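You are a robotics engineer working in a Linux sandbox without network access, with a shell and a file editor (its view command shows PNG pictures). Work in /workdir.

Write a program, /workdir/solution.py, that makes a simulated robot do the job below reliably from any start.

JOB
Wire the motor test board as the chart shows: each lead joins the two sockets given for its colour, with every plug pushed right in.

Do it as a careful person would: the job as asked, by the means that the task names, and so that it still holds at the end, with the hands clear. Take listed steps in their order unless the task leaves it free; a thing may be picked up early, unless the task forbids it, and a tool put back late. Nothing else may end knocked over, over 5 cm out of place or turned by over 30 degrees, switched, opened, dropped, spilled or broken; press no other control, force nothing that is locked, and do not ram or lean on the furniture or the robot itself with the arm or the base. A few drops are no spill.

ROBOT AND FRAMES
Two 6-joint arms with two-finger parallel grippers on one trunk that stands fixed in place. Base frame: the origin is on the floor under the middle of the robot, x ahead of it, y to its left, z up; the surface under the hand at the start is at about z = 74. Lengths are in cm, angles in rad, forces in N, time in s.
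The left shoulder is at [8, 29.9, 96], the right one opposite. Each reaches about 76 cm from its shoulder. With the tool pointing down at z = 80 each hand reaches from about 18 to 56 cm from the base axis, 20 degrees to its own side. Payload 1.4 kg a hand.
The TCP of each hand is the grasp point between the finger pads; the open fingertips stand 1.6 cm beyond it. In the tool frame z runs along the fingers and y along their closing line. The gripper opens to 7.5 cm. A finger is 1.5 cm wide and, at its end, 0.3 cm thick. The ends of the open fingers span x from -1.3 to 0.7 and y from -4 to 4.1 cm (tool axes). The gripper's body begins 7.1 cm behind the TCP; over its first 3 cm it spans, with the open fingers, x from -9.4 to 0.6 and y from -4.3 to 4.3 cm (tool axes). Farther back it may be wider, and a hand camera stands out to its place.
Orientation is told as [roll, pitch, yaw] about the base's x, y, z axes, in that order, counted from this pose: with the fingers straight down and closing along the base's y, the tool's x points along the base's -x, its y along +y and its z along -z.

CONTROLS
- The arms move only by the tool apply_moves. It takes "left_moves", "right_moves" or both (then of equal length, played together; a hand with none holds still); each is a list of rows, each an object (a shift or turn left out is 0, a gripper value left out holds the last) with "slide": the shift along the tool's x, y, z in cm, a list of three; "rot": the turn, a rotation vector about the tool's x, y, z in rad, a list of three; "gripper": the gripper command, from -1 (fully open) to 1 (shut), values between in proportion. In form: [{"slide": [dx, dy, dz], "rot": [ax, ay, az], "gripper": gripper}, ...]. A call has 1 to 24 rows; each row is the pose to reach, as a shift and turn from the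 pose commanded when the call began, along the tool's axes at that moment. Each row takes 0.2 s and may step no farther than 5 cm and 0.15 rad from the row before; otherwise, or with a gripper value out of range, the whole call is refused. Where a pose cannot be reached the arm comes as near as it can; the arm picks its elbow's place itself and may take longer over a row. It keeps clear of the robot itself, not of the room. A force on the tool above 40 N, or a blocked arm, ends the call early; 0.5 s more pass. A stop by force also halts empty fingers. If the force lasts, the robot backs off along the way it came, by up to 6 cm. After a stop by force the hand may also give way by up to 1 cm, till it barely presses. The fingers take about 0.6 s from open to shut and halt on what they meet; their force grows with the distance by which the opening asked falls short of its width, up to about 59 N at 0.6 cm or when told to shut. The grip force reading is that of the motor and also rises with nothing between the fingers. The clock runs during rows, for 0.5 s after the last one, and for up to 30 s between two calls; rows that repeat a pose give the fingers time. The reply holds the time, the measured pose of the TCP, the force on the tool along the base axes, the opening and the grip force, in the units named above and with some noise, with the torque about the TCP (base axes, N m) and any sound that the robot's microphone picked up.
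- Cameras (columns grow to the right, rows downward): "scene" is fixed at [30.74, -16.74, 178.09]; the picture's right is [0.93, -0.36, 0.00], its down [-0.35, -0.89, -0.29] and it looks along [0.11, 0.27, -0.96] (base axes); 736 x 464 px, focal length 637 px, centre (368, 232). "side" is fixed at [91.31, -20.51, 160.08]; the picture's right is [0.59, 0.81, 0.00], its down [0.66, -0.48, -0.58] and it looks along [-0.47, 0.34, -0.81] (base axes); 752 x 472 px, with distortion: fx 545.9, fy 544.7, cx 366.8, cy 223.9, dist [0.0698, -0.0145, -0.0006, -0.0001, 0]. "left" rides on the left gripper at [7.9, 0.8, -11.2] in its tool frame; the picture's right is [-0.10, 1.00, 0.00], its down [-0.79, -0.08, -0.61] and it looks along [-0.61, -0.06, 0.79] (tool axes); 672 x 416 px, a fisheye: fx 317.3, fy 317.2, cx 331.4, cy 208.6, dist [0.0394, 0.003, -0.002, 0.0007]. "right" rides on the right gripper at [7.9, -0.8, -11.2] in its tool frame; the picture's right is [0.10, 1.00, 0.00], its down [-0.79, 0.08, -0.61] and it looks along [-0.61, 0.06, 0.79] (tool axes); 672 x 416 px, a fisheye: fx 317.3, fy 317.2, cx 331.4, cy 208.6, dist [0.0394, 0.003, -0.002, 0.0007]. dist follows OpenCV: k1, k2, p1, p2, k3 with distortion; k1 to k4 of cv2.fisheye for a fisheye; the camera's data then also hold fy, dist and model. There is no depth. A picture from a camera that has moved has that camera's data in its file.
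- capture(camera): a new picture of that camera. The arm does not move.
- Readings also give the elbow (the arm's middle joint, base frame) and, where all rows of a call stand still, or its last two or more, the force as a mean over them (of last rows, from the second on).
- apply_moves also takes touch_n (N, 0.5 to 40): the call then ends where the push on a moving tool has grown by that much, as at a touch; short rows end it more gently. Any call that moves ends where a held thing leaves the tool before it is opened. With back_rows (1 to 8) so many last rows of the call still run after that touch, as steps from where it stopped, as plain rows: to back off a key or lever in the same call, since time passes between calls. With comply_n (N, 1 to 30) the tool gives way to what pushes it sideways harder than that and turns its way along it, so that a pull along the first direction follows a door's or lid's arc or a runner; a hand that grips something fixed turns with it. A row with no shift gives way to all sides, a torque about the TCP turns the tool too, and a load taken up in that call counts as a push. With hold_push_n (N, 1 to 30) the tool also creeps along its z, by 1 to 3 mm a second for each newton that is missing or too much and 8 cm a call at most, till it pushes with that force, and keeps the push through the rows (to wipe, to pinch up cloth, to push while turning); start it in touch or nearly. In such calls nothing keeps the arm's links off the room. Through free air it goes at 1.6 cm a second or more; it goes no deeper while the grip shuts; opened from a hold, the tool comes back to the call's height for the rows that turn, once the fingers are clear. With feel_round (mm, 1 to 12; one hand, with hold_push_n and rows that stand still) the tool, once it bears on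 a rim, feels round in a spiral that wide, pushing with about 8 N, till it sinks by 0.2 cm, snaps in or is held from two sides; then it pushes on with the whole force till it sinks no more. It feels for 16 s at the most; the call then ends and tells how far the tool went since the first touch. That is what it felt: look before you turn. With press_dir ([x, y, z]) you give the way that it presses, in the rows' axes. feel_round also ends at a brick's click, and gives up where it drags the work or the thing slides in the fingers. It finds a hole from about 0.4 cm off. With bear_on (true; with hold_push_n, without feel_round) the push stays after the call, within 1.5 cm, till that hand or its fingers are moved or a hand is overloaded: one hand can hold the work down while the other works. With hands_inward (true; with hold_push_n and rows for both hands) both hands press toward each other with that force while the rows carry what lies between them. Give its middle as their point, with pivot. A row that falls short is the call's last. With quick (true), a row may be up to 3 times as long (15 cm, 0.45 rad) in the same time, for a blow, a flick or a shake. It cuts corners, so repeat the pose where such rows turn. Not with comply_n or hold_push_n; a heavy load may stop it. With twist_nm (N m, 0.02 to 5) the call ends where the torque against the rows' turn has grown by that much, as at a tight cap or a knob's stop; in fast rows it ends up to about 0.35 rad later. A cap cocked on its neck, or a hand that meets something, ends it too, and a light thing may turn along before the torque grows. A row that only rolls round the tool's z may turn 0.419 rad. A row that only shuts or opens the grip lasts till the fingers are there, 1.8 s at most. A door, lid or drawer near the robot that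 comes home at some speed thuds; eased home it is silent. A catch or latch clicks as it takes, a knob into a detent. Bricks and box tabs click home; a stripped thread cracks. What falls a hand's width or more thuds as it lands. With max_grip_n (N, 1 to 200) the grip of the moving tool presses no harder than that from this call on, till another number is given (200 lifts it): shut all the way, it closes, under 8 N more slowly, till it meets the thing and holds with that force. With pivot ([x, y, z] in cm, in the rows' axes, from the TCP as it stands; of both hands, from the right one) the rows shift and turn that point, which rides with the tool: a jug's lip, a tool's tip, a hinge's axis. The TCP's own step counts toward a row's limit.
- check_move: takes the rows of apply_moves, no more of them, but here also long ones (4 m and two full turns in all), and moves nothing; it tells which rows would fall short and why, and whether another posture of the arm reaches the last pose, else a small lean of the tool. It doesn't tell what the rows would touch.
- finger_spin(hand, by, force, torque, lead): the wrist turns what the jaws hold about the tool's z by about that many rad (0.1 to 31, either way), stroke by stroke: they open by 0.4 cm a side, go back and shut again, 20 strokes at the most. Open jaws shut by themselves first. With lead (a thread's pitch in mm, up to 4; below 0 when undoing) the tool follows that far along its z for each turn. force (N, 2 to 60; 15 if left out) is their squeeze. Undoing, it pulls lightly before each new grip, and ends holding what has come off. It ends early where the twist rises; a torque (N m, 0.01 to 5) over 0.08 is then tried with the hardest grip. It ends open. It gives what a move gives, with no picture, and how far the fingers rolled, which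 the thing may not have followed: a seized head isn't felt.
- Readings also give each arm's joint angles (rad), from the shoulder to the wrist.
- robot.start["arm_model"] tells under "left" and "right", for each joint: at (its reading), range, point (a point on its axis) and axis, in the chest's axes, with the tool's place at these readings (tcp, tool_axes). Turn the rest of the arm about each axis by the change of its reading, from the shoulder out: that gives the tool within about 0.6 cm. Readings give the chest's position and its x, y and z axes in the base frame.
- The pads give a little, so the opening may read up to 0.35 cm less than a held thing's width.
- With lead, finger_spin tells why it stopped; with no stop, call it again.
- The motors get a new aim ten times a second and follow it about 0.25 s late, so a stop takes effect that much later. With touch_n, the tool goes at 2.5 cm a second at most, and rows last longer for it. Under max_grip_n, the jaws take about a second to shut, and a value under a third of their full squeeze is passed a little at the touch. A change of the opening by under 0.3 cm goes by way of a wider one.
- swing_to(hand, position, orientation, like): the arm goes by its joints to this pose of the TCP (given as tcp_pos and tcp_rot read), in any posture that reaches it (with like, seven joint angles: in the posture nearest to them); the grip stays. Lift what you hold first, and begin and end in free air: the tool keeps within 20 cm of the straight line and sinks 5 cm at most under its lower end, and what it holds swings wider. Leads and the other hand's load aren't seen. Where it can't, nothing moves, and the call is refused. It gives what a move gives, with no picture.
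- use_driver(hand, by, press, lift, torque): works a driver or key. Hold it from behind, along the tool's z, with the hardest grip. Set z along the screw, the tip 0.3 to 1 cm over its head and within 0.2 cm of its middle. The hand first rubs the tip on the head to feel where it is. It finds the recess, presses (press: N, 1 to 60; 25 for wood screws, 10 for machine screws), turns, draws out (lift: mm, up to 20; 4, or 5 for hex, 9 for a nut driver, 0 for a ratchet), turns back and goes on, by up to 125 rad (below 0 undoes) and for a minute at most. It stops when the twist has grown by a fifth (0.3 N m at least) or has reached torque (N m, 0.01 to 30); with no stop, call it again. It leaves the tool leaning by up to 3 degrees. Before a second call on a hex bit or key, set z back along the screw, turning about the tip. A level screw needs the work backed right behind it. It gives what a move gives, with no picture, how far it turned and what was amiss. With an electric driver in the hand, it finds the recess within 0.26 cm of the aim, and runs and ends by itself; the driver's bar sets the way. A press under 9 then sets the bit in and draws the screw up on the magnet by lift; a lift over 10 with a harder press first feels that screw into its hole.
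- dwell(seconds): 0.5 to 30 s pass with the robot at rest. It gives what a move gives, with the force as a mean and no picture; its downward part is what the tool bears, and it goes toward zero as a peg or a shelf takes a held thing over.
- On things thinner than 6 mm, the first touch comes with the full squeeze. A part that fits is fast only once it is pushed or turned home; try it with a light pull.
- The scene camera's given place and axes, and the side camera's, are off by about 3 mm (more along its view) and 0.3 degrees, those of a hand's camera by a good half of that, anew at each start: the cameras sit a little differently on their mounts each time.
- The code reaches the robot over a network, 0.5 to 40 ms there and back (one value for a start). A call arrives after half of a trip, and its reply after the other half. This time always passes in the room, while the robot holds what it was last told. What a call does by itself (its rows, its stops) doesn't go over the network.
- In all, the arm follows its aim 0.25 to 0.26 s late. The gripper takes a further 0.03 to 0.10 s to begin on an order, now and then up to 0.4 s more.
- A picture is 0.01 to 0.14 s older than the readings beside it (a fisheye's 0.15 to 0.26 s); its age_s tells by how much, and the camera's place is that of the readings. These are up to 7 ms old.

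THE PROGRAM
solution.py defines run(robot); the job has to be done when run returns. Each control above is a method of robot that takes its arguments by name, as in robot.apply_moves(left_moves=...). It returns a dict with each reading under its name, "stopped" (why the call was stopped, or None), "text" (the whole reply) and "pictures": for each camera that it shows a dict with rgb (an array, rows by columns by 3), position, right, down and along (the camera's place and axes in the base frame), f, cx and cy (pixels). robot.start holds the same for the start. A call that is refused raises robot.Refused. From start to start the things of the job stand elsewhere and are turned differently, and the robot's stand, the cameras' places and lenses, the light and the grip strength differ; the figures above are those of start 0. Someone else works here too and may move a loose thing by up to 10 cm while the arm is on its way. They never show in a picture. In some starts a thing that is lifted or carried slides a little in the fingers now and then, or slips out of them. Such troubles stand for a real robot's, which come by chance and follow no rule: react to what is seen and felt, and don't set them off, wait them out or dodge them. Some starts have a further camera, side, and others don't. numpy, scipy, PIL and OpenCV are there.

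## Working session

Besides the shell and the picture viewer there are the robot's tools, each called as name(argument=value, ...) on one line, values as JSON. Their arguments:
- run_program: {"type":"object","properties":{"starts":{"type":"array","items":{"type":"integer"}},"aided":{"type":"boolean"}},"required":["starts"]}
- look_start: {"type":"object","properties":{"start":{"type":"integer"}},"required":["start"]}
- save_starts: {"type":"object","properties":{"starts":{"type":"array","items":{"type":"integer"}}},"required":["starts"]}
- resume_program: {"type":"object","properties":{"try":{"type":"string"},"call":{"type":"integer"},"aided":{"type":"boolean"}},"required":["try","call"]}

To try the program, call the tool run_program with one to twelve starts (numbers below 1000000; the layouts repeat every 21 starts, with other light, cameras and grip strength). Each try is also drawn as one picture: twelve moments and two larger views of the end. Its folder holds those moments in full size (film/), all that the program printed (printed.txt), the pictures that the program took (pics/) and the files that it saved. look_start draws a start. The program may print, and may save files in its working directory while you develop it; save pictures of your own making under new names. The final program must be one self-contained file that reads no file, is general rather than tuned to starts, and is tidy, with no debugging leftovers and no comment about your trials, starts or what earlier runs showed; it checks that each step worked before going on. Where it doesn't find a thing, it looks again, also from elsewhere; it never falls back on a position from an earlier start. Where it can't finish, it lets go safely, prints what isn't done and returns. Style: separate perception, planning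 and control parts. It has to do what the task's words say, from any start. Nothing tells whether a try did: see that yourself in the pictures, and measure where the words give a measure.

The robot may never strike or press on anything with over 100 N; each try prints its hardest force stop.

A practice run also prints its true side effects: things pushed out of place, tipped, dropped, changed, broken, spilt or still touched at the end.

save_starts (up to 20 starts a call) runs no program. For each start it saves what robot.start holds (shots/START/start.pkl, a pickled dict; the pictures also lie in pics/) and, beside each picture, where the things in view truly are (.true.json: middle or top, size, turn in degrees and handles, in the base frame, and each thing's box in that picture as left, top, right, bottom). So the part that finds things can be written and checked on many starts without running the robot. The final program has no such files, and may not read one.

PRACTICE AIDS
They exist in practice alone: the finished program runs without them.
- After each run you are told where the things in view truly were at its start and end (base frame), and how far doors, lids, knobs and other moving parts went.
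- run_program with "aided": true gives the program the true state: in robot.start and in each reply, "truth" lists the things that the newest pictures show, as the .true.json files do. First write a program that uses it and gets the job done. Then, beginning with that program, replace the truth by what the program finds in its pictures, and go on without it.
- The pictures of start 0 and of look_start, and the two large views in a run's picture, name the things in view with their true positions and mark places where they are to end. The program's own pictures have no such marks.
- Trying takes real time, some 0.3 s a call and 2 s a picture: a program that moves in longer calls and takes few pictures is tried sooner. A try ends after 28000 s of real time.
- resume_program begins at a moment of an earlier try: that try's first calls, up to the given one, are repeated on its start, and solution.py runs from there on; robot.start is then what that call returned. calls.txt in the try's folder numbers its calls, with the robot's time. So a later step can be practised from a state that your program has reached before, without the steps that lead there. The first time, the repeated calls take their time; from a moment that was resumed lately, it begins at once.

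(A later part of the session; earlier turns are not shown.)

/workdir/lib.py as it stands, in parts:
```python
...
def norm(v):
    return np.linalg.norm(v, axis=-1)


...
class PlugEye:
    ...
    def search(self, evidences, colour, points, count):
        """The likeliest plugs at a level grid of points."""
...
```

run_program(starts=[90,91,98,80,81,82,84,97], aided=true)

```text
start 90: the program ran to its end; ended at 526 s after 373 calls; force stops 0; side effects: none; picture: runs/028_start90/film.png
truly, at the start (base frame, cm): blue test lead middle [28.1, -14.7, 74.4]; blue plug middle [24.1, 3.7, 74.6], turned 99.0 degrees; blue plug middle [35.2, -32.3, 74.6], turned -82.0 degrees; red test lead middle [26.4, -11.6, 74.3]; red plug middle [28.4, 7.3, 74.6], turned -7.0 degrees; red plug middle [24.4, -30.4, 74.6], turned -40.0 degrees; black test lead middle [30.7, -11.0, 74.4]; black plug middle [32.1, 8.0, 74.6], turned -98.0 degrees; black plug middle [27.0, -29.5, 74.6], turned 73.0 degrees; yellow test lead middle [34.4, 0.5, 74.3]; yellow plug middle [32.0, 19.3, 74.6], turned 22.0 degrees; yellow plug middle [36.3, -18.4, 74.6], turned 108.0 degrees; green test lead middle [38.2, -0.1, 74.3]; green plug middle [35.6, 18.7, 74.6], turned -54.0 degrees; green plug middle [40.5, -19.0, 74.6], turned -85.0 degrees; toggle switch middle [55.5, -3.5, 79.3], turned to -18.0 degrees (shut -18.0, open 18.0)
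truly, at the end (base frame, cm): blue test lead middle [50.4, -18.4, 89.1]; blue plug middle [49.5, -11.0, 79.1], turned 180.0 degrees; blue plug middle [49.5, -24.8, 79.1], turned -1.0 degrees; red test lead middle [50.8, 12.7, 89.3]; red plug middle [49.5, 17.8, 79.1], turned -180.0 degrees; red plug middle [49.5, 8.2, 79.1], turned 0.0 degrees; black test lead middle [50.5, -5.7, 88.4]; black plug middle [49.5, 4.0, 79.1], turned -180.0 degrees; black plug middle [49.5, -15.2, 79.1], turned 0.0 degrees; yellow test lead middle [51.1, 6.0, 88.8]; yellow plug middle [49.5, 13.6, 79.1], turned 180.0 degrees; yellow plug middle [49.5, -1.4, 79.1], turned 0.0 degrees; green test lead middle [51.0, -13.3, 88.8]; green plug middle [49.5, -5.6, 79.1], turned 179.0 degrees; green plug middle [49.5, -20.6, 79.1], turned 0.0 degrees; toggle switch middle [55.5, -3.5, 79.3], turned to -18.0 degrees (shut -18.0, open 18.0)
truly, parts that move: toggle switch turns from -18 (shut) to 18 (open) degrees: -18 at the start, -18 to -18 on the way, -18 at the end; brown mailer left inner wall turns from 90 (shut) to 0 (open) degrees: 0 at the start, 0 to 0 on the way, 0 at the end
Chart: red joins FUSE IN and BATTERY +
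Chart: yellow joins FUSE OUT and SWITCH IN
Chart: green joins SWITCH OUT and METER +
Chart: blue joins MOTOR + and METER -
Chart: black joins BATTERY - and MOTOR -
All five leads are wired.

start 91: the program ran to its end; ended at 524 s after 369 calls; force stops 0; side effects: none; picture: runs/028_start91/film.png
truly, at the start (base frame, cm): blue test lead middle [25.5, 4.4, 74.3]; blue plug middle [24.1, 23.4, 74.6], turned -89.0 degrees; blue plug middle [26.7, -14.6, 74.6], turned -98.0 degrees; red test lead middle [30.6, -4.3, 74.4]; red plug middle [33.5, 14.4, 74.6], turned 49.0 degrees; red plug middle [30.4, -23.0, 74.6], turned 27.0 degrees; black test lead middle [29.8, 9.9, 74.3]; black plug middle [27.5, 28.8, 74.6], turned -83.0 degrees; black plug middle [33.6, -8.7, 74.6], turned -66.0 degrees; yellow test lead middle [35.9, -0.9, 74.3]; yellow plug middle [35.6, 18.1, 74.6], turned 23.0 degrees; yellow plug middle [35.9, -19.9, 74.6], turned 167.0 degrees; green test lead middle [40.7, 6.7, 74.3]; green plug middle [41.7, 25.7, 74.6], turned -65.0 degrees; green plug middle [39.5, -12.3, 74.6], turned -95.0 degrees; toggle switch middle [55.5, 6.5, 79.3], turned to -18.0 degrees (shut -18.0, open 18.0)
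truly, at the end (base frame, cm): blue test lead middle [51.0, -8.1, 89.0]; blue plug middle [49.5, -1.0, 79.1], turned 180.0 degrees; blue plug middle [49.5, -14.8, 79.1], turned 0.0 degrees; red test lead middle [51.5, 22.7, 89.1]; red plug middle [49.5, 27.8, 79.1], turned 179.0 degrees; red plug middle [49.5, 18.2, 79.1], turned 10.0 degrees; black test lead middle [51.2, 4.5, 88.3]; black plug middle [49.5, 14.0, 79.1], turned 179.0 degrees; black plug middle [49.5, -5.2, 79.1], turned 0.0 degrees; yellow test lead middle [51.6, 16.0, 88.7]; yellow plug middle [49.5, 23.6, 79.1], turned 179.0 degrees; yellow plug middle [49.5, 8.6, 79.1], turned 0.0 degrees; green test lead middle [51.7, -3.4, 88.6]; green plug middle [49.5, 4.4, 79.1], turned 179.0 degrees; green plug middle [49.5, -10.6, 79.1], turned 0.0 degrees; toggle switch middle [55.5, 6.5, 79.3], turned to -18.0 degrees (shut -18.0, open 18.0)
truly, parts that move: toggle switch turns from -18 (shut) to 18 (open) degrees: -18 at the start, -18 to -18 on the way, -18 at the end; brown mailer left inner wall turns from 90 (shut) to 0 (open) degrees: 0 at the start, 0 to 0 on the way, 0 at the end
Chart: red joins FUSE IN and BATTERY +
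Chart: yellow joins FUSE OUT and SWITCH IN
Chart: green joins SWITCH OUT and METER +
Chart: blue joins MOTOR + and METER -
Chart: black joins BATTERY - and MOTOR -
All five leads are wired.

start 98: the program ran to its end; ended at 524 s after 375 calls; force stops 0; side effects: none; picture: runs/028_start98/film.png
truly, at the start (base frame, cm): blue test lead middle [29.8, -9.0, 74.3]; blue plug middle [27.7, 9.9, 74.6], turned -82.0 degrees; blue plug middle [31.8, -27.9, 74.6], turned -142.0 degrees; red test lead middle [35.2, -15.8, 74.3]; red plug middle [33.2, 3.1, 74.6], turned 3.0 degrees; red plug middle [37.0, -34.7, 74.6], turned -155.0 degrees; black test lead middle [36.8, -2.4, 74.3]; black plug middle [36.5, 16.6, 74.6], turned -61.0 degrees; black plug middle [36.9, -21.4, 74.6], turned -91.0 degrees; yellow test lead middle [40.6, 0.1, 74.3]; yellow plug middle [39.6, 19.1, 74.6], turned 22.0 degrees; yellow plug middle [41.3, -18.9, 74.6], turned 171.0 degrees; green test lead middle [44.7, -0.1, 74.3]; green plug middle [44.8, 18.9, 74.6], turned -62.0 degrees; green plug middle [44.4, -19.1, 74.6], turned -93.0 degrees; toggle switch middle [60.5, -3.5, 79.3], turned to -18.0 degrees (shut -18.0, open 18.0)
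truly, at the end (base frame, cm): blue test lead middle [56.1, -18.2, 89.0]; blue plug middle [54.5, -11.0, 79.1], turned 175.0 degrees; blue plug middle [54.5, -24.8, 79.1], turned 0.0 degrees; red test lead middle [55.8, 11.8, 89.2]; red plug middle [54.5, 17.8, 79.1], turned 180.0 degrees; red plug middle [54.5, 8.2, 79.1], turned 0.0 degrees; black test lead middle [55.5, -5.8, 88.4]; black plug middle [54.5, 4.0, 79.1], turned 179.0 degrees; black plug middle [54.5, -15.2, 79.1], turned -1.0 degrees; yellow test lead middle [55.9, 6.0, 88.9]; yellow plug middle [54.5, 13.6, 79.1], turned 180.0 degrees; yellow plug middle [54.5, -1.4, 79.1], turned 0.0 degrees; green test lead middle [56.0, -13.3, 88.8]; green plug middle [54.5, -5.6, 79.1], turned 180.0 degrees; green plug middle [54.5, -20.6, 79.1], turned 0.0 degrees; toggle switch middle [60.5, -3.5, 79.3], turned to -18.0 degrees (shut -18.0, open 18.0)
truly, parts that move: toggle switch turns from -18 (shut) to 18 (open) degrees: -18 at the start, -18 to -18 on the way, -18 at the end; brown mailer left inner wall turns from 90 (shut) to 0 (open) degrees: 0 at the start, 0 to 0 on the way, 0 at the end
Chart: red joins FUSE IN and BATTERY +
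Chart: yellow joins FUSE OUT and SWITCH IN
Chart: green joins SWITCH OUT and METER +
Chart: blue joins MOTOR + and METER -
Chart: black joins BATTERY - and MOTOR -
All five leads are wired.

start 80: the program ran to its end; ended at 539 s after 380 calls; force stops 0; side effects: none; picture: runs/028_start80/film.png
truly, at the start (base frame, cm): blue test lead middle [29.7, 4.3, 74.3]; blue plug middle [30.4, 23.3, 74.6], turned -90.0 degrees; blue plug middle [28.8, -14.7, 74.6], turned -150.0 degrees; red test lead middle [35.1, 1.8, 74.3]; red plug middle [34.9, 20.8, 74.6], turned -3.0 degrees; red plug middle [34.9, -17.2, 74.6], turned -160.0 degrees; black test lead middle [36.9, -6.3, 74.3]; black plug middle [38.2, 12.6, 74.6], turned -66.0 degrees; black plug middle [35.4, -25.3, 74.6], turned -96.0 degrees; yellow test lead middle [42.9, -4.3, 74.3]; yellow plug middle [42.4, 14.7, 74.6], turned 20.0 degrees; yellow plug middle [43.1, -23.3, 74.6], turned 169.0 degrees; green test lead middle [46.4, -1.6, 74.3]; green plug middle [46.4, 17.4, 74.6], turned -62.0 degrees; green plug middle [46.1, -20.6, 74.6], turned -92.0 degrees; brown mailer left front ear middle [32.3, -45.9, 74.1], turned to -0.0 degrees (shut 90.0, open 0.0)
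truly, at the end (base frame, cm): blue test lead middle [56.0, -13.2, 89.0]; blue plug middle [54.5, -6.0, 79.1], turned 180.0 degrees; blue plug middle [54.5, -19.8, 79.1], turned 0.0 degrees; red test lead middle [55.9, 17.8, 89.3]; red plug middle [54.5, 22.8, 79.1], turned 179.0 degrees; red plug middle [54.5, 13.2, 79.1], turned 10.0 degrees; black test lead middle [55.5, -0.8, 88.4]; black plug middle [54.5, 9.0, 79.1], turned 179.0 degrees; black plug middle [54.5, -10.2, 79.1], turned 0.0 degrees; yellow test lead middle [56.2, 10.9, 88.8]; yellow plug middle [54.5, 18.6, 79.1], turned 180.0 degrees; yellow plug middle [54.5, 3.6, 79.1], turned 0.0 degrees; green test lead middle [56.1, -8.3, 88.8]; green plug middle [54.5, -0.6, 79.1], turned 179.0 degrees; green plug middle [54.5, -15.6, 79.1], turned 2.0 degrees; toggle switch middle [60.5, 1.5, 79.3], turned to -18.0 degrees (shut -18.0, open 18.0)
truly, parts that move: brown mailer left front ear turns from 90 (shut) to 0 (open) degrees: -0 at the start, -0 to -0 on the way, -0 at the end; toggle switch turns from -18 (shut) to 18 (open) degrees: -18 at the start, -18 to -18 on the way, -18 at the end; brown mailer left inner wall turns from 90 (shut) to 0 (open) degrees: 0 at the start, 0 to 0 on the way, 0 at the end
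Chart: red joins FUSE IN and BATTERY +
Chart: yellow joins FUSE OUT and SWITCH IN
Chart: green joins SWITCH OUT and METER +
Chart: blue joins MOTOR + and METER -
Chart: black joins BATTERY - and MOTOR -
All five leads are wired.

start 81: the program ran to its end; ended at 500 s after 358 calls; force stops 0; side effects: none; picture: runs/028_start81/film.png
truly, at the start (base frame, cm): blue test lead middle [28.5, -0.5, 74.3]; blue plug middle [27.2, 18.5, 74.6], turned -74.0 degrees; blue plug middle [29.6, -19.5, 74.6], turned -112.0 degrees; red test lead middle [25.3, 7.7, 74.3]; red plug middle [27.3, 26.6, 74.6], turned -80.0 degrees; red plug middle [23.4, -11.2, 74.6], turned -123.0 degrees; black test lead middle [36.3, -3.8, 74.3]; black plug middle [34.2, 15.0, 74.6], turned 166.0 degrees; black plug middle [37.5, -22.7, 74.6], turned -124.0 degrees; yellow test lead middle [36.9, 4.5, 74.4]; yellow plug middle [36.9, 23.4, 74.6], turned 73.0 degrees; yellow plug middle [35.4, -14.4, 74.6], turned 50.0 degrees; green test lead middle [41.1, 6.2, 74.3]; green plug middle [40.7, 25.2, 74.6], turned -61.0 degrees; green plug middle [41.3, -12.8, 74.6], turned -91.0 degrees; toggle switch middle [55.5, 6.5, 79.3], turned to -18.0 degrees (shut -18.0, open 18.0)
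truly, at the end (base frame, cm): blue test lead middle [51.0, -8.1, 89.0]; blue plug middle [49.5, -1.0, 79.1], turned -179.0 degrees; blue plug middle [49.5, -14.8, 79.1], turned 0.0 degrees; red test lead middle [51.7, 22.6, 89.0]; red plug middle [49.5, 27.8, 79.1], turned 179.0 degrees; red plug middle [49.5, 18.2, 79.1], turned 10.0 degrees; black test lead middle [50.7, 4.3, 88.4]; black plug middle [49.5, 14.0, 79.1], turned 179.0 degrees; black plug middle [49.5, -5.2, 79.1], turned 0.0 degrees; yellow test lead middle [51.8, 16.0, 88.6]; yellow plug middle [49.5, 23.6, 79.1], turned 179.0 degrees; yellow plug middle [49.5, 8.6, 79.1], turned 1.0 degrees; green test lead middle [51.2, -3.4, 88.8]; green plug middle [49.5, 4.4, 79.1], turned 180.0 degrees; green plug middle [49.5, -10.6, 79.1], turned 1.0 degrees; toggle switch middle [55.5, 6.5, 79.3], turned to -18.0 degrees (shut -18.0, open 18.0)
truly, parts that move: toggle switch turns from -18 (shut) to 18 (open) degrees: -18 at the start, -18 to -18 on the way, -18 at the end; brown mailer left inner wall turns from 90 (shut) to 0 (open) degrees: 0 at the start, 0 to 0 on the way, 0 at the end
Chart: red joins FUSE IN and BATTERY +
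Chart: yellow joins FUSE OUT and SWITCH IN
Chart: green joins SWITCH OUT and METER +
Chart: blue joins MOTOR + and METER -
Chart: black joins BATTERY - and MOTOR -
All five leads are wired.

start 82: the program ran to its end; ended at 516 s after 373 calls; force stops 0; side effects: none; picture: runs/028_start82/film.png
truly, at the start (base frame, cm): blue test lead middle [24.4, 5.0, 74.3]; blue plug middle [24.0, 24.0, 74.6], turned -87.0 degrees; blue plug middle [24.6, -14.0, 74.6], turned -147.0 degrees; red test lead middle [28.1, 5.3, 74.3]; red plug middle [27.2, 24.3, 74.6], turned 1.0 degrees; red plug middle [28.8, -13.7, 74.6], turned -160.0 degrees; black test lead middle [31.6, 6.1, 74.3]; black plug middle [31.0, 25.1, 74.6], turned -60.0 degrees; black plug middle [32.0, -12.9, 74.6], turned -90.0 degrees; yellow test lead middle [35.2, 6.4, 74.3]; yellow plug middle [34.4, 25.3, 74.6], turned 22.0 degrees; yellow plug middle [35.8, -12.6, 74.6], turned 171.0 degrees; green test lead middle [41.7, -2.0, 74.3]; green plug middle [40.8, 16.9, 74.6], turned -59.0 degrees; green plug middle [42.4, -21.0, 74.6], turned -90.0 degrees; toggle switch middle [55.5, 1.5, 79.3], turned to -18.0 degrees (shut -18.0, open 18.0)
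truly, at the end (base frame, cm): blue test lead middle [50.7, -13.1, 89.1]; blue plug middle [49.5, -6.0, 79.1], turned 180.0 degrees; blue plug middle [49.5, -19.8, 79.1], turned 0.0 degrees; red test lead middle [50.7, 17.7, 89.3]; red plug middle [49.5, 22.8, 79.1], turned -180.0 degrees; red plug middle [49.5, 13.2, 79.1], turned 1.0 degrees; black test lead middle [50.8, -0.7, 88.4]; black plug middle [49.5, 9.0, 79.1], turned 180.0 degrees; black plug middle [49.5, -10.2, 79.1], turned -1.0 degrees; yellow test lead middle [51.0, 11.0, 88.9]; yellow plug middle [49.5, 18.6, 79.1], turned 180.0 degrees; yellow plug middle [49.5, 3.6, 79.1], turned 0.0 degrees; green test lead middle [52.6, -8.3, 88.1]; green plug middle [49.5, -0.6, 79.1], turned 179.0 degrees; green plug middle [49.5, -15.6, 79.1], turned 0.0 degrees; toggle switch middle [55.5, 1.5, 79.3], turned to -18.0 degrees (shut -18.0, open 18.0)
truly, parts that move: toggle switch turns from -18 (shut) to 18 (open) degrees: -18 at the start, -18 to -18 on the way, -18 at the end; brown mailer left inner wall turns from 90 (shut) to 0 (open) degrees: 0 at the start, 0 to 0 on the way, 0 at the end
Chart: red joins FUSE IN and BATTERY +
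Chart: yellow joins FUSE OUT and SWITCH IN
Chart: green joins SWITCH OUT and METER +
Chart: blue joins MOTOR + and METER -
Chart: black joins BATTERY - and MOTOR -
All five leads are wired.

start 84: the program ran to its end; ended at 552 s after 390 calls; force stops 0; side effects: none; picture: runs/028_start84/film.png
truly, at the start (base frame, cm): blue test lead middle [30.0, 13.4, 74.3]; blue plug middle [31.4, 32.3, 74.6], turned -92.0 degrees; blue plug middle [28.5, -5.6, 74.6], turned -152.0 degrees; red test lead middle [33.9, 7.3, 74.3]; red plug middle [33.6, 26.3, 74.6], turned -66.0 degrees; red plug middle [32.8, -11.7, 74.6], turned -110.0 degrees; black test lead middle [37.7, 17.0, 74.3]; black plug middle [35.4, 35.8, 74.6], turned -68.0 degrees; black plug middle [39.0, -2.0, 74.6], turned -84.0 degrees; yellow test lead middle [40.7, 6.6, 74.3]; yellow plug middle [41.2, 25.6, 74.6], turned -89.0 degrees; yellow plug middle [39.7, -12.4, 74.6], turned -101.0 degrees; green test lead middle [45.6, 3.8, 74.3]; green plug middle [45.5, 22.8, 74.6], turned -62.0 degrees; green plug middle [45.4, -15.2, 74.6], turned -92.0 degrees; brown mailer left front ear middle [32.3, -35.9, 74.1], turned to -0.0 degrees (shut 90.0, open 0.0)
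truly, at the end (base frame, cm): blue test lead middle [55.6, -3.1, 89.1]; blue plug middle [54.5, 4.0, 79.1], turned 180.0 degrees; blue plug middle [54.5, -9.8, 79.1], turned 0.0 degrees; red test lead middle [56.5, 28.0, 89.1]; red plug middle [54.5, 32.8, 79.1], turned 179.0 degrees; red plug middle [54.5, 23.2, 79.1], turned 29.0 degrees; black test lead middle [55.5, 8.8, 88.3]; black plug middle [54.5, 19.0, 79.1], turned 178.0 degrees; black plug middle [54.5, -0.2, 79.1], turned 0.0 degrees; yellow test lead middle [57.1, 20.8, 88.4]; yellow plug middle [54.5, 28.6, 79.1], turned 179.0 degrees; yellow plug middle [54.5, 13.6, 79.1], turned 0.0 degrees; green test lead middle [57.9, 1.8, 87.9]; green plug middle [54.5, 9.4, 79.1], turned -180.0 degrees; green plug middle [54.5, -5.6, 79.1], turned 0.0 degrees; toggle switch middle [60.5, 11.5, 79.3], turned to -18.0 degrees (shut -18.0, open 18.0)
truly, parts that move: brown mailer left front ear turns from 90 (shut) to 0 (open) degrees: -0 at the start, -0 to -0 on the way, -0 at the end; toggle switch turns from -18 (shut) to 18 (open) degrees: -18 at the start, -18 to -18 on the way, -18 at the end; brown mailer left inner wall turns from 90 (shut) to 0 (open) degrees: 0 at the start, 0 to 0 on the way, 0 at the end
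Chart: red joins FUSE IN and BATTERY +
Chart: yellow joins FUSE OUT and SWITCH IN
Chart: green joins SWITCH OUT and METER +
Chart: blue joins MOTOR + and METER -
Chart: black joins BATTERY - and MOTOR -
All five leads are wired.

start 97: the program ran to its end; ended at 531 s after 372 calls; force stops 0; side effects: none; picture: runs/028_start97/film.png
truly, at the start (base frame, cm): blue test lead middle [27.4, -12.1, 74.4]; blue plug middle [31.4, 6.5, 74.6], turned -56.0 degrees; blue plug middle [22.7, -30.4, 74.6], turned 164.0 degrees; red test lead middle [27.4, -15.3, 74.4]; red plug middle [22.9, 3.1, 74.6], turned 9.0 degrees; red plug middle [31.7, -33.8, 74.6], turned -166.0 degrees; black test lead middle [27.9, -3.5, 74.4]; black plug middle [27.5, 15.4, 74.6], turned -29.0 degrees; black plug middle [27.6, -22.3, 74.7], turned 83.0 degrees; yellow test lead middle [33.4, 0.9, 74.3]; yellow plug middle [33.6, 19.9, 74.6], turned 22.0 degrees; yellow plug middle [32.9, -18.1, 74.6], turned 165.0 degrees; green test lead middle [37.6, -3.7, 74.3]; green plug middle [37.1, 15.3, 74.6], turned -61.0 degrees; green plug middle [37.9, -22.7, 74.6], turned -91.0 degrees; toggle switch middle [50.5, -3.5, 79.3], turned to -18.0 degrees (shut -18.0, open 18.0)
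truly, at the end (base frame, cm): blue test lead middle [46.1, -18.1, 88.9]; blue plug middle [44.5, -11.0, 79.1], turned 179.0 degrees; blue plug middle [44.5, -24.8, 79.1], turned 0.0 degrees; red test lead middle [45.6, 12.3, 89.3]; red plug middle [44.5, 17.8, 79.1], turned 179.0 degrees; red plug middle [44.5, 8.2, 79.1], turned 0.0 degrees; black test lead middle [44.7, -6.0, 88.4]; black plug middle [44.5, 4.0, 79.1], turned 180.0 degrees; black plug middle [44.5, -15.2, 79.1], turned 0.0 degrees; yellow test lead middle [46.0, 5.9, 88.8]; yellow plug middle [44.5, 13.6, 79.1], turned 180.0 degrees; yellow plug middle [44.5, -1.4, 79.1], turned 0.0 degrees; green test lead middle [46.0, -13.4, 88.8]; green plug middle [44.5, -5.6, 79.1], turned 179.0 degrees; green plug middle [44.5, -20.6, 79.1], turned 1.0 degrees; toggle switch middle [50.5, -3.5, 79.3], turned to -18.0 degrees (shut -18.0, open 18.0)
truly, parts that move: toggle switch turns from -18 (shut) to 18 (open) degrees: -18 at the start, -18 to -18 on the way, -18 at the end; brown mailer left inner wall turns from 90 (shut) to 0 (open) degrees: 0 at the start, 0 to 0 on the way, 0 at the end
Chart: red joins FUSE IN and BATTERY +
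Chart: yellow joins FUSE OUT and SWITCH IN
Chart: green joins SWITCH OUT and METER +
Chart: blue joins MOTOR + and METER -
Chart: black joins BATTERY - and MOTOR -
All five leads are wired.
```

```bash
cd /workdir; python3 pr.py 028
```

```text
028_start80 5:F15  8:F18  1:F22  4:F17  3:F15  7:F16  0:F14  2:F18  6:F18  9:F19
028_start81 5:F16  8:F16  1:F14  4:F16  3:F17  7:F18  6:F16  9:F19  0:F20  2:F15
028_start82 5:F20  8:F14 dips2[0.0, -0.2]  1:F20  4:F15  3:F15  7:F18  0:F19  2:F18  6:F15  9:F14
028_start84 5:F15  8:F16  1:F18  4:F16  3:F21 dips3[0.0, 0.3]  7:F17 dips2[0.0, 0.1]  0:F14  2:F15  6:F16  9:F20
028_start90 5:F18  8:F18  1:F21  4:F16  3:F16  7:F15  6:F15  9:F16 dips2[0.0, 0.0]  0:F18  2:F15
028_start91 5:F14  8:F18  1:F18  4:F14  0:F17  2:F16  3:F15  7:F17  6:F17  9:F17
028_start97 5:F17  8:F20  1:F14  4:F16  
      [152 t214 r461] next picks={'right': 'black'} place=(array([ 31.52, -20.66,  74.6 ]), array([ 0.67, -0.75,  0.  ]))
  0:F15  2:F17  6:F15  9:F20  3:F16  7:F19
028_start98 5:F15  8:F16  1:F17  4:F14  3:F17  7:F14  0:F18  2:F16  6:F17  9:F19
```

View /workdir/runs/028_start90/film.png

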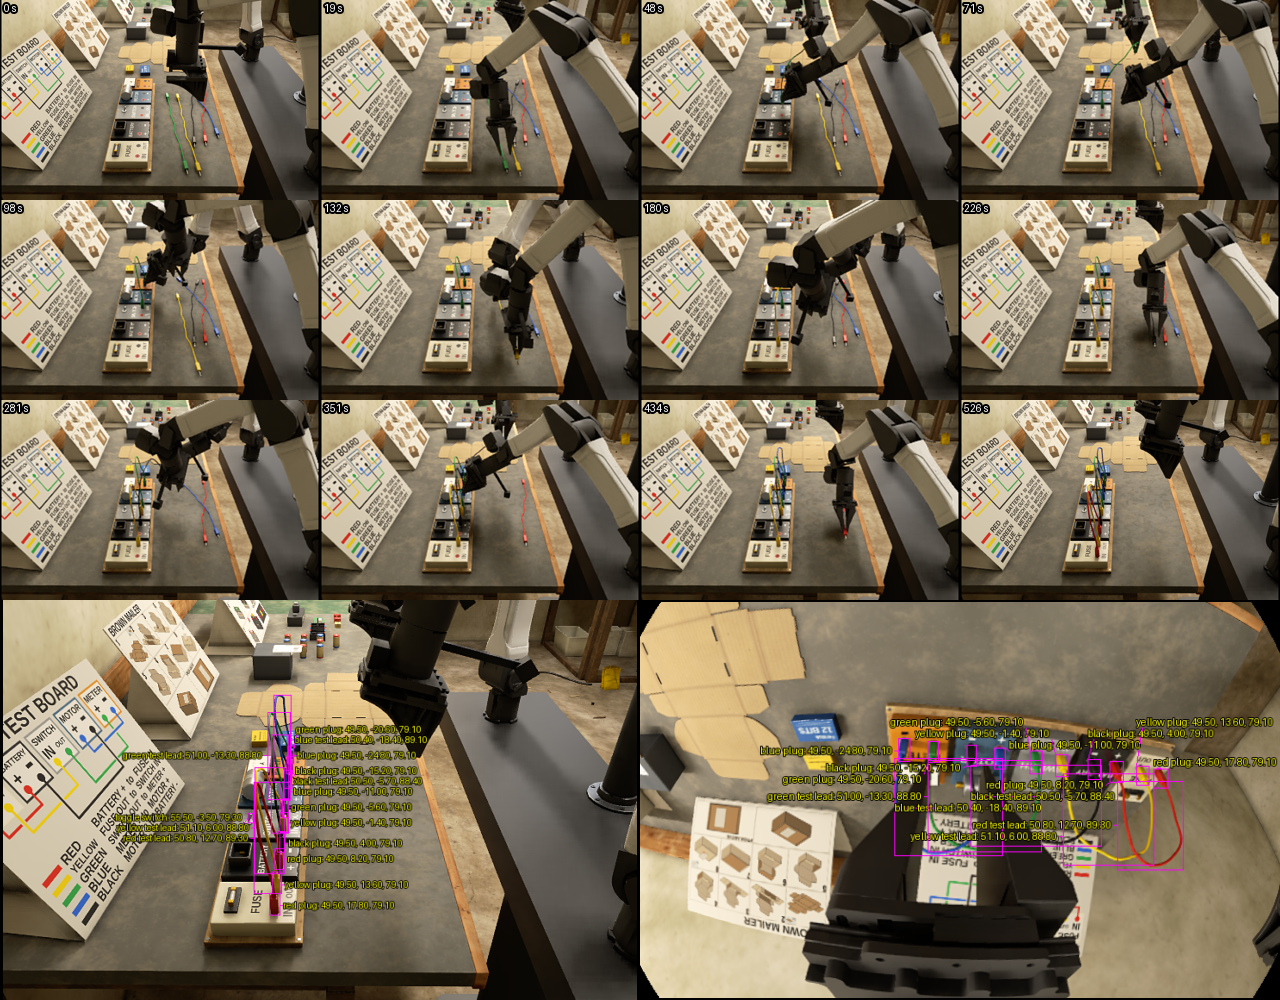

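```bash
cd /workdir; python3 - <<'EOF'
import glob,re,numpy as np
rows=[]
for d in sorted(glob.glob('runs/02[4-9]*')):
    for l in open(d+'/notes.txt'):
        if ' inhand ' in l:
            dt=np.array(re.search(r'dtip=\[([^\]]*)\]',l)[1].split(),float); s=float(re.search(r's=(\S+)',l)[1]); p=float(re.search(r'pitch=(\S+)',l)[1])
            rows.append((d[5:],l.split()[0],s,*dt,p))
A=np.array([r[2:] for r in rows]); print(len(A)); print(np.percentile(A,(0,1,5,50,95,99,100),axis=0).round(2))
for r in rows:
    if np.linalg.norm(r[3:6])>0.75: print(r)
EOF
grep -h "travel force\|NOFIX" runs/028*/notes.txt | cut -c1-100 | head -20; grep -c . runs/028*/notes.txt | head -3; cat runs/028_start90/*.txt | grep -i -m5 "slip\|slid\|moved"
```

```text
241
[[ 3.700e-01 -3.100e-01 -3.600e-01 -5.800e-01  2.333e+01]
 [ 3.900e-01 -2.600e-01 -3.400e-01 -2.200e-01  2.630e+01]
 [ 4.400e-01 -1.400e-01 -1.500e-01 -1.300e-01  2.780e+01]
 [ 5.200e-01  1.000e-02 -3.000e-02  1.000e-02  3.015e+01]
 [ 6.000e-01  1.500e-01  1.500e-01  2.100e-01  3.170e+01]
 [ 6.300e-01  2.400e-01  2.200e-01  2.700e-01  3.212e+01]
 [ 6.500e-01  2.500e-01  2.500e-01  4.300e-01  3.298e+01]]
[21 t31 r55] look right NOFIX
[217 t306 r646] look left NOFIX
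[300 t418 r859] look left NOFIX
[9 t11 r22] look left NOFIX
[310 t438 r915] look right NOFIX
[9 t9 r19] look left NOFIX
[9 t10 r20] look left NOFIX
[300 t421 r902] look left NOFIX
runs/028_start80/notes.txt:233
runs/028_start81/notes.txt:223
runs/028_start82/notes.txt:228
```

```bash
cd /workdir; cat src/21_board.py src/25_chart.py src/30_kinematics.py
```

```text
# ----------------------------------------------------------------------------------------------
# Perception: the board
# ----------------------------------------------------------------------------------------------

PAINTS = ((210, 205, 172), (50, 49, 47), (163, 163, 161), (80, 110, 140), (225, 148, 40))
LETTER_WIDTHS = {"E": 0.667, "F": 0.611, "I": 0.278, "M": 0.833, "O": 0.778, "S": 0.667,
                 "T": 0.611, "W": 0.944, "Y": 0.667, "+": 0.55, "-": 0.5}
SKETCH_STEP, SKETCH_CORNER = 0.05, np.array([4.5, 25.0])  # cm a pixel; the back left corner


def draw_word(canvas, word, x, y, size, room, ink):
    """Bold capitals, centred on a point of the board; size and room in cm."""
    widths = np.array([LETTER_WIDTHS.get(letter, 0.722) for letter in word])
    size = min(size, room / widths.sum())
    left = y + size * widths.sum() / 2
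    for letter, width in zip(word, widths * size):
        glyph = np.zeros((220, 220), np.uint8)
        cv2.putText(glyph, letter, (30, 170), cv2.FONT_HERSHEY_SIMPLEX, 5, 255, 24)
        u, v, w, h = cv2.boundingRect(glyph)
        margin = size * (0.06 if letter in "BEFHINMRU" else 0.025)
        low, high = {"+": (-0.23, 0.27), "-": (0.04, 0.26)}.get(letter, (-0.36, 0.36))
        v0, u0 = np.round((SKETCH_CORNER - (x + high * size, left - margin)) / SKETCH_STEP).astype(int)
        v1, u1 = np.round((SKETCH_CORNER - (x + low * size, left - width + margin)) / SKETCH_STEP).astype(int)
        cover = cv2.resize(glyph[v:v + h, u:u + w], (u1 - u0, v1 - v0), interpolation=cv2.INTER_AREA)
        canvas[v0:v1, u0:u1] += (cover[..., None] / 255) * (ink - canvas[v0:v1, u0:u1])
        left -= width


def sketch_board():
    """The modules' tops from above: red, green, blue and where that much is known."""
    x, y = np.meshgrid(SKETCH_CORNER[0] - SKETCH_STEP * (np.arange(170) + 0.5),
                       SKETCH_CORNER[1] - SKETCH_STEP * (np.arange(1000) + 0.5), indexing="ij")
    canvas, known = np.full(x.shape + (3,), 55.0), np.zeros(x.shape)
    for k, (name, marks, paint) in enumerate(zip(MODULES, TERMINALS, PAINTS)):
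        middle = SOCKETS[2 * k:2 * k + 2, 1].mean()
        top = (np.abs(y - middle) < 4.2) & (x > -3.0)
        canvas[top], known[top & (x < 3.8)] = paint, 255
        ink = np.full(3, 25.0 if paint[0] > 200 else 240.0)
        draw_word(canvas, name, 2.82, middle, 1.8, 7.1, ink)
        for socket, mark, ring in zip(SOCKETS[2 * k:], marks, ((180, 55, 50), (40, 40, 38))):
            draw_word(canvas, mark, -1.82, socket[1], 1.8 if mark.isalpha() else 2.3, 2.9, ink)
            radius = np.hypot(x, y - socket[1])
            for limit, colour in ((0.76, (225, 220, 210)), (0.65, ring), (0.2, (20, 18, 18))):
                canvas[radius < limit] = colour
    return cv2.GaussianBlur(np.dstack([canvas, known]).astype(np.float32), (0, 0), 1.0)


class BoardEye:
    """Matches a sketch of the board to pictures."""

    # Patches of the sketch: x, y and their half sizes.
    WHOLE = [(0.4, y, 3.4, 4.2) for y in SOCKETS[:, 1].reshape(5, 2).mean(1)]
    FINE = ([(0, y, 1.05, 1.2) for y in SOCKETS[:, 1]] + [(-1.85, y, 0.9, 1.7) for y in SOCKETS[:, 1]]
            + [(2.8, y + d, 0.95, 1.35) for _, y, _, _ in WHOLE for d in (2.4, 0, -2.4)])

    def __init__(self):
        self.sketch = sketch_board()

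    def _draw(self, view, board):
        """The sketch as this camera would see it."""
        camera = board.inv() * view.pose
        rays = view.fine_rays() @ camera.R.T.astype(np.float32)
        reach = np.float32(camera.p[2]) / np.maximum(-rays[..., 2:], 1e-4)
        spots = (np.float32(SKETCH_CORNER - camera.p[:2]) - rays[..., :2] * reach) / SKETCH_STEP - 0.5
        drawn = cv2.remap(self.sketch, np.clip(spots[..., ::-1], -9, 9999), None, cv2.INTER_LINEAR)
        drawn = cv2.resize(drawn, view.rgb.shape[1::-1], interpolation=cv2.INTER_AREA)
        known = ((drawn[..., 3] > 250) & ~view.hidden).astype(np.float32)
        return cv2.GaussianBlur(np.ascontiguousarray(drawn[..., :3]), (0, 0), 0.7), known

    def _match(self, view, board, patches, radius, least):
        """Board points of the patches that are found within a radius (pixels), and their pixels."""
        drawn, known = self._draw(view, board)
        photo = cv2.copyMakeBorder(view.rgb.astype(np.float32), *[radius] * 4, cv2.BORDER_REPLICATE)
        points, pixels = [], []
        for x, y, dx, dy in patches:
            outline = view.project(board.out([(x + a * dx, y + b * dy, 0) for a, b in
                                              ((1, 1), (1, -1), (-1, -1), (-1, 1))]))
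            u0, v0 = np.maximum(np.floor(outline.min(0)), 0).astype(int)
            u1, v1 = np.minimum(np.ceil(outline.max(0)) + 1, view.rgb.shape[1::-1]).astype(int)
            if min(u1 - u0, v1 - v0) < 4:
                continue
            mask = np.zeros((v1 - v0, u1 - u0), np.float32)
            cv2.fillConvexPoly(mask, np.round(outline - (u0, v0)).astype(np.int32), 1.0)
            mask *= known[v0:v1, u0:u1]
            if mask.sum() < max(40, 0.5 * cv2.contourArea(outline.astype(np.float32))):
                continue
            scores = np.nan_to_num(cv2.matchTemplate(
                photo[v0:v1 + 2 * radius, u0:u1 + 2 * radius], drawn[v0:v1, u0:u1],
                cv2.TM_CCOEFF_NORMED, mask=mask), nan=0, posinf=0, neginf=0)
            shift = peak_of(scores, least)
            if shift is not None:
                points.append((x, y, 0))
                pixels.append(view.project(board.out(points[-1])) + shift - radius)
        return np.reshape(points, (-1, 3)), np.reshape(pixels, (-1, 2))

    def empty_sockets(self, views, board):
        """The sockets that one of these views shows plainly, with nothing in them."""
        patches = [(0, y, 0.9, 0.9) for y in SOCKETS[:, 1]]
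        return {int(norm(SOCKETS - point).argmin()) for view in views
                for point in self._match(view, board, patches, 2, 0.8)[0]}

    def locate(self, view):
        """The board's pose from a picture of all of it, and how many patches bear it out."""
        x, y = np.meshgrid(np.arange(75, 25, -0.25), np.arange(55, -55, -0.25), indexing="ij")
        small = cv2.resize(self.sketch[15:150, :, :3], None, fx=0.2, fy=0.2, interpolation=cv2.INTER_AREA)
        best, board = -1, None
        for yaw in np.arange(-24, 25, 2) * DEG:
            frame = Pose((BENCH_Z + PANEL_HEIGHT) * UP, turn(yaw * UP))
            flat = view.sample(frame.out(np.dstack([x, y, 0 * x]))).astype(np.float32)
            _, score, _, (u, v) = cv2.minMaxLoc(cv2.matchTemplate(flat, small, cv2.TM_CCOEFF_NORMED))
            if score > best:
                corner = np.r_[SKETCH_CORNER - (15 * SKETCH_STEP + 0.125, 0.125), 0]
                best, board = score, frame * Pose(np.array([x[v, u], y[v, u], 0]) - corner, np.eye(3))
        for radius in (5, 3):
            points, pixels = self._match(view, board, self.FINE, radius, 0.5)
            if len(points) < 8:
                return board, 0
            fit = least_squares(lambda d: (view.project(board.moved(np.r_[d[:2], 0, 0, 0, d[2]]).out(points))
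                                           - pixels).ravel(), np.zeros(3), loss="cauchy")
            board = board.moved(np.r_[fit.x[:2], 0, 0, 0, fit.x[2]])
        return board, int((norm(fit.fun.reshape(-1, 2)) < 1.2).sum())

    def agree(self, views):
        """The board's pose from several views: the mean of those that are near the best."""
        found = [self.locate(view) for view in views]
        best = max(found, key=lambda item: item[1])[0]
        twists = np.array([best.twist_to(board) for board, _ in found])
        weights = np.array([support + 0.1 for _, support in found]) * (norm(twists[:, :3]) < 3)
        return best.moved(weights @ twists / weights.sum())

    def fix(self, view, board, doubt):
        """The view with its camera where the board shows it to be, or None. The doubt scales how
        far that may be from where it is thought to be."""
        spread = np.array([0.4] * 3 + [0.015] * 3) * doubt
        twist, seen = np.zeros(6), view
        stages = ((self.WHOLE, int(14 * doubt), 0.4, 3.0), (self.FINE, 7, 0.55, 0.8), (self.FINE, 3, 0.55, 0.35))
        for patches, radius, least, noise in stages:
            points, pixels = self._match(seen, board, patches, radius, least)
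            if not len(points):
                continue

            def errors(d):
                e = (view.at(view.pose.moved(d)).project(board.out(points)) - pixels) / noise
                size = norm(e)[:, None] + 1e-9
                return np.r_[(e * np.sqrt(4 * np.log1p(size ** 2 / 4)) / size).ravel(), d / spread]
            fit = least_squares(errors, twist, x_scale=spread)
            twist, seen = fit.x, view.at(view.pose.moved(fit.x))
        good = norm(seen.project(board.out(points)) - pixels) < 1.0
        seen.dev = (points, pixels, good)  #DEV
        return seen if good.sum() >= (7 if doubt > 1 else 4) and np.ptp(points[good, 0]) > 1 else None


def peak_of(scores, least):
    """Column and row of the best score, to a part of a pixel; None if it is poor or at the rim."""
    _, best, _, (u, v) = cv2.minMaxLoc(scores)
    if best < least or not (0 < u < scores.shape[1] - 1 and 0 < v < scores.shape[0] - 1):
        return None
    return np.array([at + 0.5 * (a - c) / (a - 2 * b + c - 1e-9)
                     for at, (a, b, c) in ((u, scores[v, u - 1:u + 2]), (v, scores[v - 1:v + 2, u]))])


# ----------------------------------------------------------------------------------------------
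# Perception: the chart
# ----------------------------------------------------------------------------------------------

class ChartEye:
    """Reads the chart's diagram. In it a row of dots stands for the sockets, pair by pair as on the
    board, and each dot has the colour of the lead that goes there."""

    MIDDLE, TILT = np.array([25.7, 0, 14.0]), 32 * DEG  # roughly, of the row on its easel; board frame
    STEP = 0.15  # cm a pixel, of the chart's flat picture

    def read(self, view, board):
        """For each colour its two sockets, the left one first; or None."""
        middle = board.out(self.MIDDLE)
        for yaw, farther in itertools.product((0, 18, -18, 34, -34), (0, 6, -5, 13, 22)):
            ink = self._ink(view, Pose(middle + farther * unit(middle - view.pose.p), turn(yaw * DEG * UP) @ board.R))
            dots = self._dots(ink)
            for first, last in itertools.permutations(dots, 2):
                row = self._row(dots, first, last)
                colours = [self._colour(ink[v - 1:v + 2, u - 1:u + 2].mean((0, 1))) for v, u in row]
                if all(colours.count(colour) == 2 for colour in COLOURS):
                    return {colour: tuple(i for i, c in enumerate(colours) if c == colour) for colour in COLOURS}
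        return None

    def _ink(self, view, easel):
        """The chart laid flat: the logarithm of the paper over each pixel."""
        down, right = np.meshgrid(np.arange(-20, 20, self.STEP), np.arange(-40, 40, self.STEP), indexing="ij")
        slope = np.sin(self.TILT) * AHEAD + np.cos(self.TILT) * UP
        flat = view.sample(easel.out(-down[..., None] * slope - right[..., None] * LEFT))
        level = cv2.GaussianBlur(np.log(flat.astype(np.float32) + 10), (0, 0), 0.7)
        return cv2.blur(cv2.dilate(level, np.ones((21, 21))), (15, 15)) - level

    def _dots(self, ink):
        """Rows and columns of the round spots of ink that have paper nearly all round them."""
        radius = np.hypot(*np.mgrid[-9:10, -9:10]) * self.STEP
        ring = ((radius > 0.85) & (radius < 1.25)).astype(np.float32)
        strength = ink.max(axis=2)
        marked = ramp(strength / (cv2.dilate(strength, np.ones((9, 9))) + 0.3), 0.25, 0.6)
        score = cv2.erode(marked, (radius < 0.35).astype(np.uint8)) - 1.5 * cv2.filter2D(marked, -1, ring / ring.sum())
        score = cv2.GaussianBlur(score, (0, 0), 1.0)
        score[[0, -1]] = score[:, [0, -1]] = 0
        return np.argwhere((score > 0.15) & (score == cv2.dilate(score, np.ones((11, 11)))))

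    def _row(self, dots, first, last):
        """The dots from one to another on its right, if they are ten and stand in pairs."""
        if last[1] - first[1] < 22 / self.STEP:
            return []
        way = unit(last - first)
        along, off = (dots - first) @ way, (dots - first) @ (way[1], -way[0])
        inside = np.flatnonzero((np.abs(off) < 0.5 / self.STEP) & (along > -1) & (along < norm(last - first) + 1))
        inside = inside[np.argsort(along[inside])]
        gaps = np.diff(along[inside])
        paired = len(inside) == 10 and gaps[::2].max() < gaps[1::2].min() and gaps.max() < 2 * gaps.min()
        return dots[inside] if paired else []

    @staticmethod
    def _colour(ink):
        hue, saturation, _ = cv2.cvtColor(np.exp(-ink).astype(np.float32)[None, None], cv2.COLOR_RGB2HSV)[0, 0]
        if saturation < 0.35 or ink.min() > 1.1:
            return "black"
        return min(HUES, key=lambda colour: abs((hue - HUES[colour][0] + 180) % 360 - 180))


# ----------------------------------------------------------------------------------------------
# The arms: kinematics and the error of their readings
# ----------------------------------------------------------------------------------------------

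JOINTS = [0, 1, 3, 4, 5, 6]
HAND_BALLS = np.array([(1.7, 0, 2.2, 1.3), (-0.3, 0, 0.3, 2), (-1.5, 0, -2.8, 3), (-1.8, 2, -7.5, 3.4), (-1.8, -2, -7.5, 3.4),
                       (-6.8, 2, -7.5, 3.4), (-6.8, -2, -7.5, 3.4), (-4.4, 0, -13, 4), (3, 0, -12, 2),
                       (*CAMERA_IN_TOOL, 2.5)])
# How far each joint gives, in rad / N m: in all, and without its motor reading it.
JOINT_GIVE = 1 / np.array([330.0, 400.0, 380.0, 11.3, 11.3, 10.0])
UNREAD_GIVE = np.array([0, 0, 0, 1, 1, 1]) / 72.0
# The robot keeps its hands off its mounting plate (a box) and its shoulders (posts); chest frame.
PLATE = ((-40, -60, -96), (16.5, 60, -10.1))
SHOULDER, SHOULDER_RADIUS, WRIST_RADIUS = (3.0, 30.0), 9.5, 5.2


class Chain:
    """Forward and inverse kinematics of one arm, as its motors tell them."""

    def __init__(self, model, chest):
        self.chest = chest
        self.rest = np.array(model["at"])[JOINTS]
        self.low, self.high = np.array(model["range"])[JOINTS].T
        self.points = chest.out(np.array(model["point"])[JOINTS])
        self.axes = unit(np.array(model["axis"])[JOINTS]) @ chest.R.T
        self.tool = chest * Pose(model["tcp"], orthonormal(np.array(model["tool_axes"]).T))

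    def frames(self, q):
        """The tool's pose, and a point and the axis of each joint."""
        R, t = np.eye(3), np.zeros(3)
        points, axes = np.empty((6, 3)), np.empty((6, 3))
        for j in range(6):
            points[j], axes[j] = R @ self.points[j] + t, R @ self.axes[j]
            step = turn(self.axes[j] * (q[j] - self.rest[j]))
            t = t + R @ (self.points[j] - step @ self.points[j])
            R = R @ step
        return Pose(t, R) * self.tool, points, axes

    def forward(self, q):
        return self.frames(q)[0]

    def jacobian(self, q, point=np.zeros(3)):
        """Of a point given in the tool frame."""
        tool, points, axes = self.frames(q)
        return np.vstack([cross(axes, tool.out(point) - points).T, axes.T])

    def inverse(self, goal, q, margin=0.0):
        """Joint angles near q that reach the goal, and by how much they miss it."""
        q, weight = np.array(q, float), np.array([1, 1, 1, 20, 20, 20])
        for _ in range(40):
            tool, points, axes = self.frames(q)
            error = np.r_[goal.p - tool.p, cv2.Rodrigues(goal.R @ tool.R.T)[0].ravel()] * weight
            if norm(error) < 0.004:
                break
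            J = np.vstack([cross(axes, tool.p - points).T, 20 * axes.T])
            step = np.linalg.solve(J.T @ J + 0.5 * np.eye(6), J.T @ error)
            new = np.clip(q + step * min(1, 0.5 / np.abs(step).max()),
                          self.low + margin, self.high - margin)
            if np.abs(new - q).max() < 1e-5:
                break
            q = new
        return q, norm(error)

    def posture(self, goal, margin=0.08):
        """Elbow-up joint angles for the goal, clear of the joints' ends, or None."""
        wrist = goal.out([-4.4, 0, -18]) - self.points[0]
        for bends in ((0.6, 1.5, 0.6), (0.0, 2.5, -0.4)):
            q = np.array([np.arctan2(wrist[1], wrist[0]) * self.axes[0, 2], *bends, 1.57, 0.0])
            tool, _, axes = self.frames(q)
            q[5] = np.clip(turn_of(goal.R @ tool.R.T) @ axes[5], -1.9, 1.9)
            q, miss = self.inverse(goal, q, margin)
            if miss < 0.05 and q[2] > 0.35:
                return q
        return None

    def from_body(self, q, opening):
        """The gap between the hand or its wrist and the space that the robot keeps free round itself."""
        tool, joints, _ = self.frames(q)
        points = self.chest.into(np.vstack([joints[3:5], tool.out(hand_points(opening))]))
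        post = np.maximum(norm(np.c_[points[:, 0], np.abs(points[:, 1])] - SHOULDER) - SHOULDER_RADIUS, points[:, 2])
        gaps = np.minimum(box_distance(points, *PLATE), post)
        return min(gaps[:2].min() - WRIST_RADIUS, gaps[2:].min())

    def skeleton(self, q):
        """Balls (centres, radii) that hold the arm and its hand."""
        tool, points, _ = self.frames(q)
        links = [a + (b - a) * t for a, b in ((points[1], points[2]), (points[2], points[3]))
                 for t in (0.25, 0.5, 0.75, 1.0)]
        return (np.vstack([links, points[4], tool.out(HAND_BALLS[:, :3])]),
                np.r_[[4.5] * 7, 5.4, 5.7, HAND_BALLS[:, 3]])


class Calibration:
    """Learns from looks at the board where a tool truly is for given motor readings."""

    NOISE = np.array([0.15] * 3 + [0.006] * 3)

    def __init__(self, chain):
        self.chain = chain
        self.spread = np.r_[[0.01] * 3, [0.04] * 3, [0.01] * 2, [0.03] * 3, [0.5] * 3, [0.5] * 3,
                            [0.01] * 3]
        self.normal = np.diag(self.spread ** -2.0)
        self.evidence = np.zeros(len(self.spread))
        self.weights = np.zeros(len(self.spread))
        self.latest = None

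    def _basis(self, q):
        """Tool twists of joint offsets, of sag under gravity, and of base and tool offsets."""
        tool, points, axes = self.chain.frames(q)
        J = np.vstack([cross(axes, tool.p - points).T, axes.T])
        lever = cross(tool.out([-4.0, 0, -10.0]) - points, -UP)
        load = np.einsum("ij,ij->i", lever, axes) / np.array([1, 40, 30, 12, 8, 2])
        offsets = np.zeros((6, 9))
        offsets[:3, :3], offsets[:3, 3:6], offsets[3:, 6:] = np.eye(3), tool.R, tool.R
        return np.hstack([J, (J * load)[:, 1:], offsets])

    def add(self, q, twist):
        A = self._basis(q)
        self.normal += A.T @ (A / self.NOISE[:, None] ** 2)
        self.evidence += A.T @ (twist / self.NOISE ** 2)
        self.weights = np.linalg.solve(self.normal, self.evidence)
        self.latest = (np.array(q), twist - A @ self.weights)

    def twist(self, q):
        """From the pose as read to the true one; the latest look counts fully near its posture."""
        twist = self._basis(q) @ self.weights
        if self.latest is not None:
            twist = twist + self.latest[1] * np.exp(-(norm(q - self.latest[0]) / 0.6) ** 2)
        return twist
```

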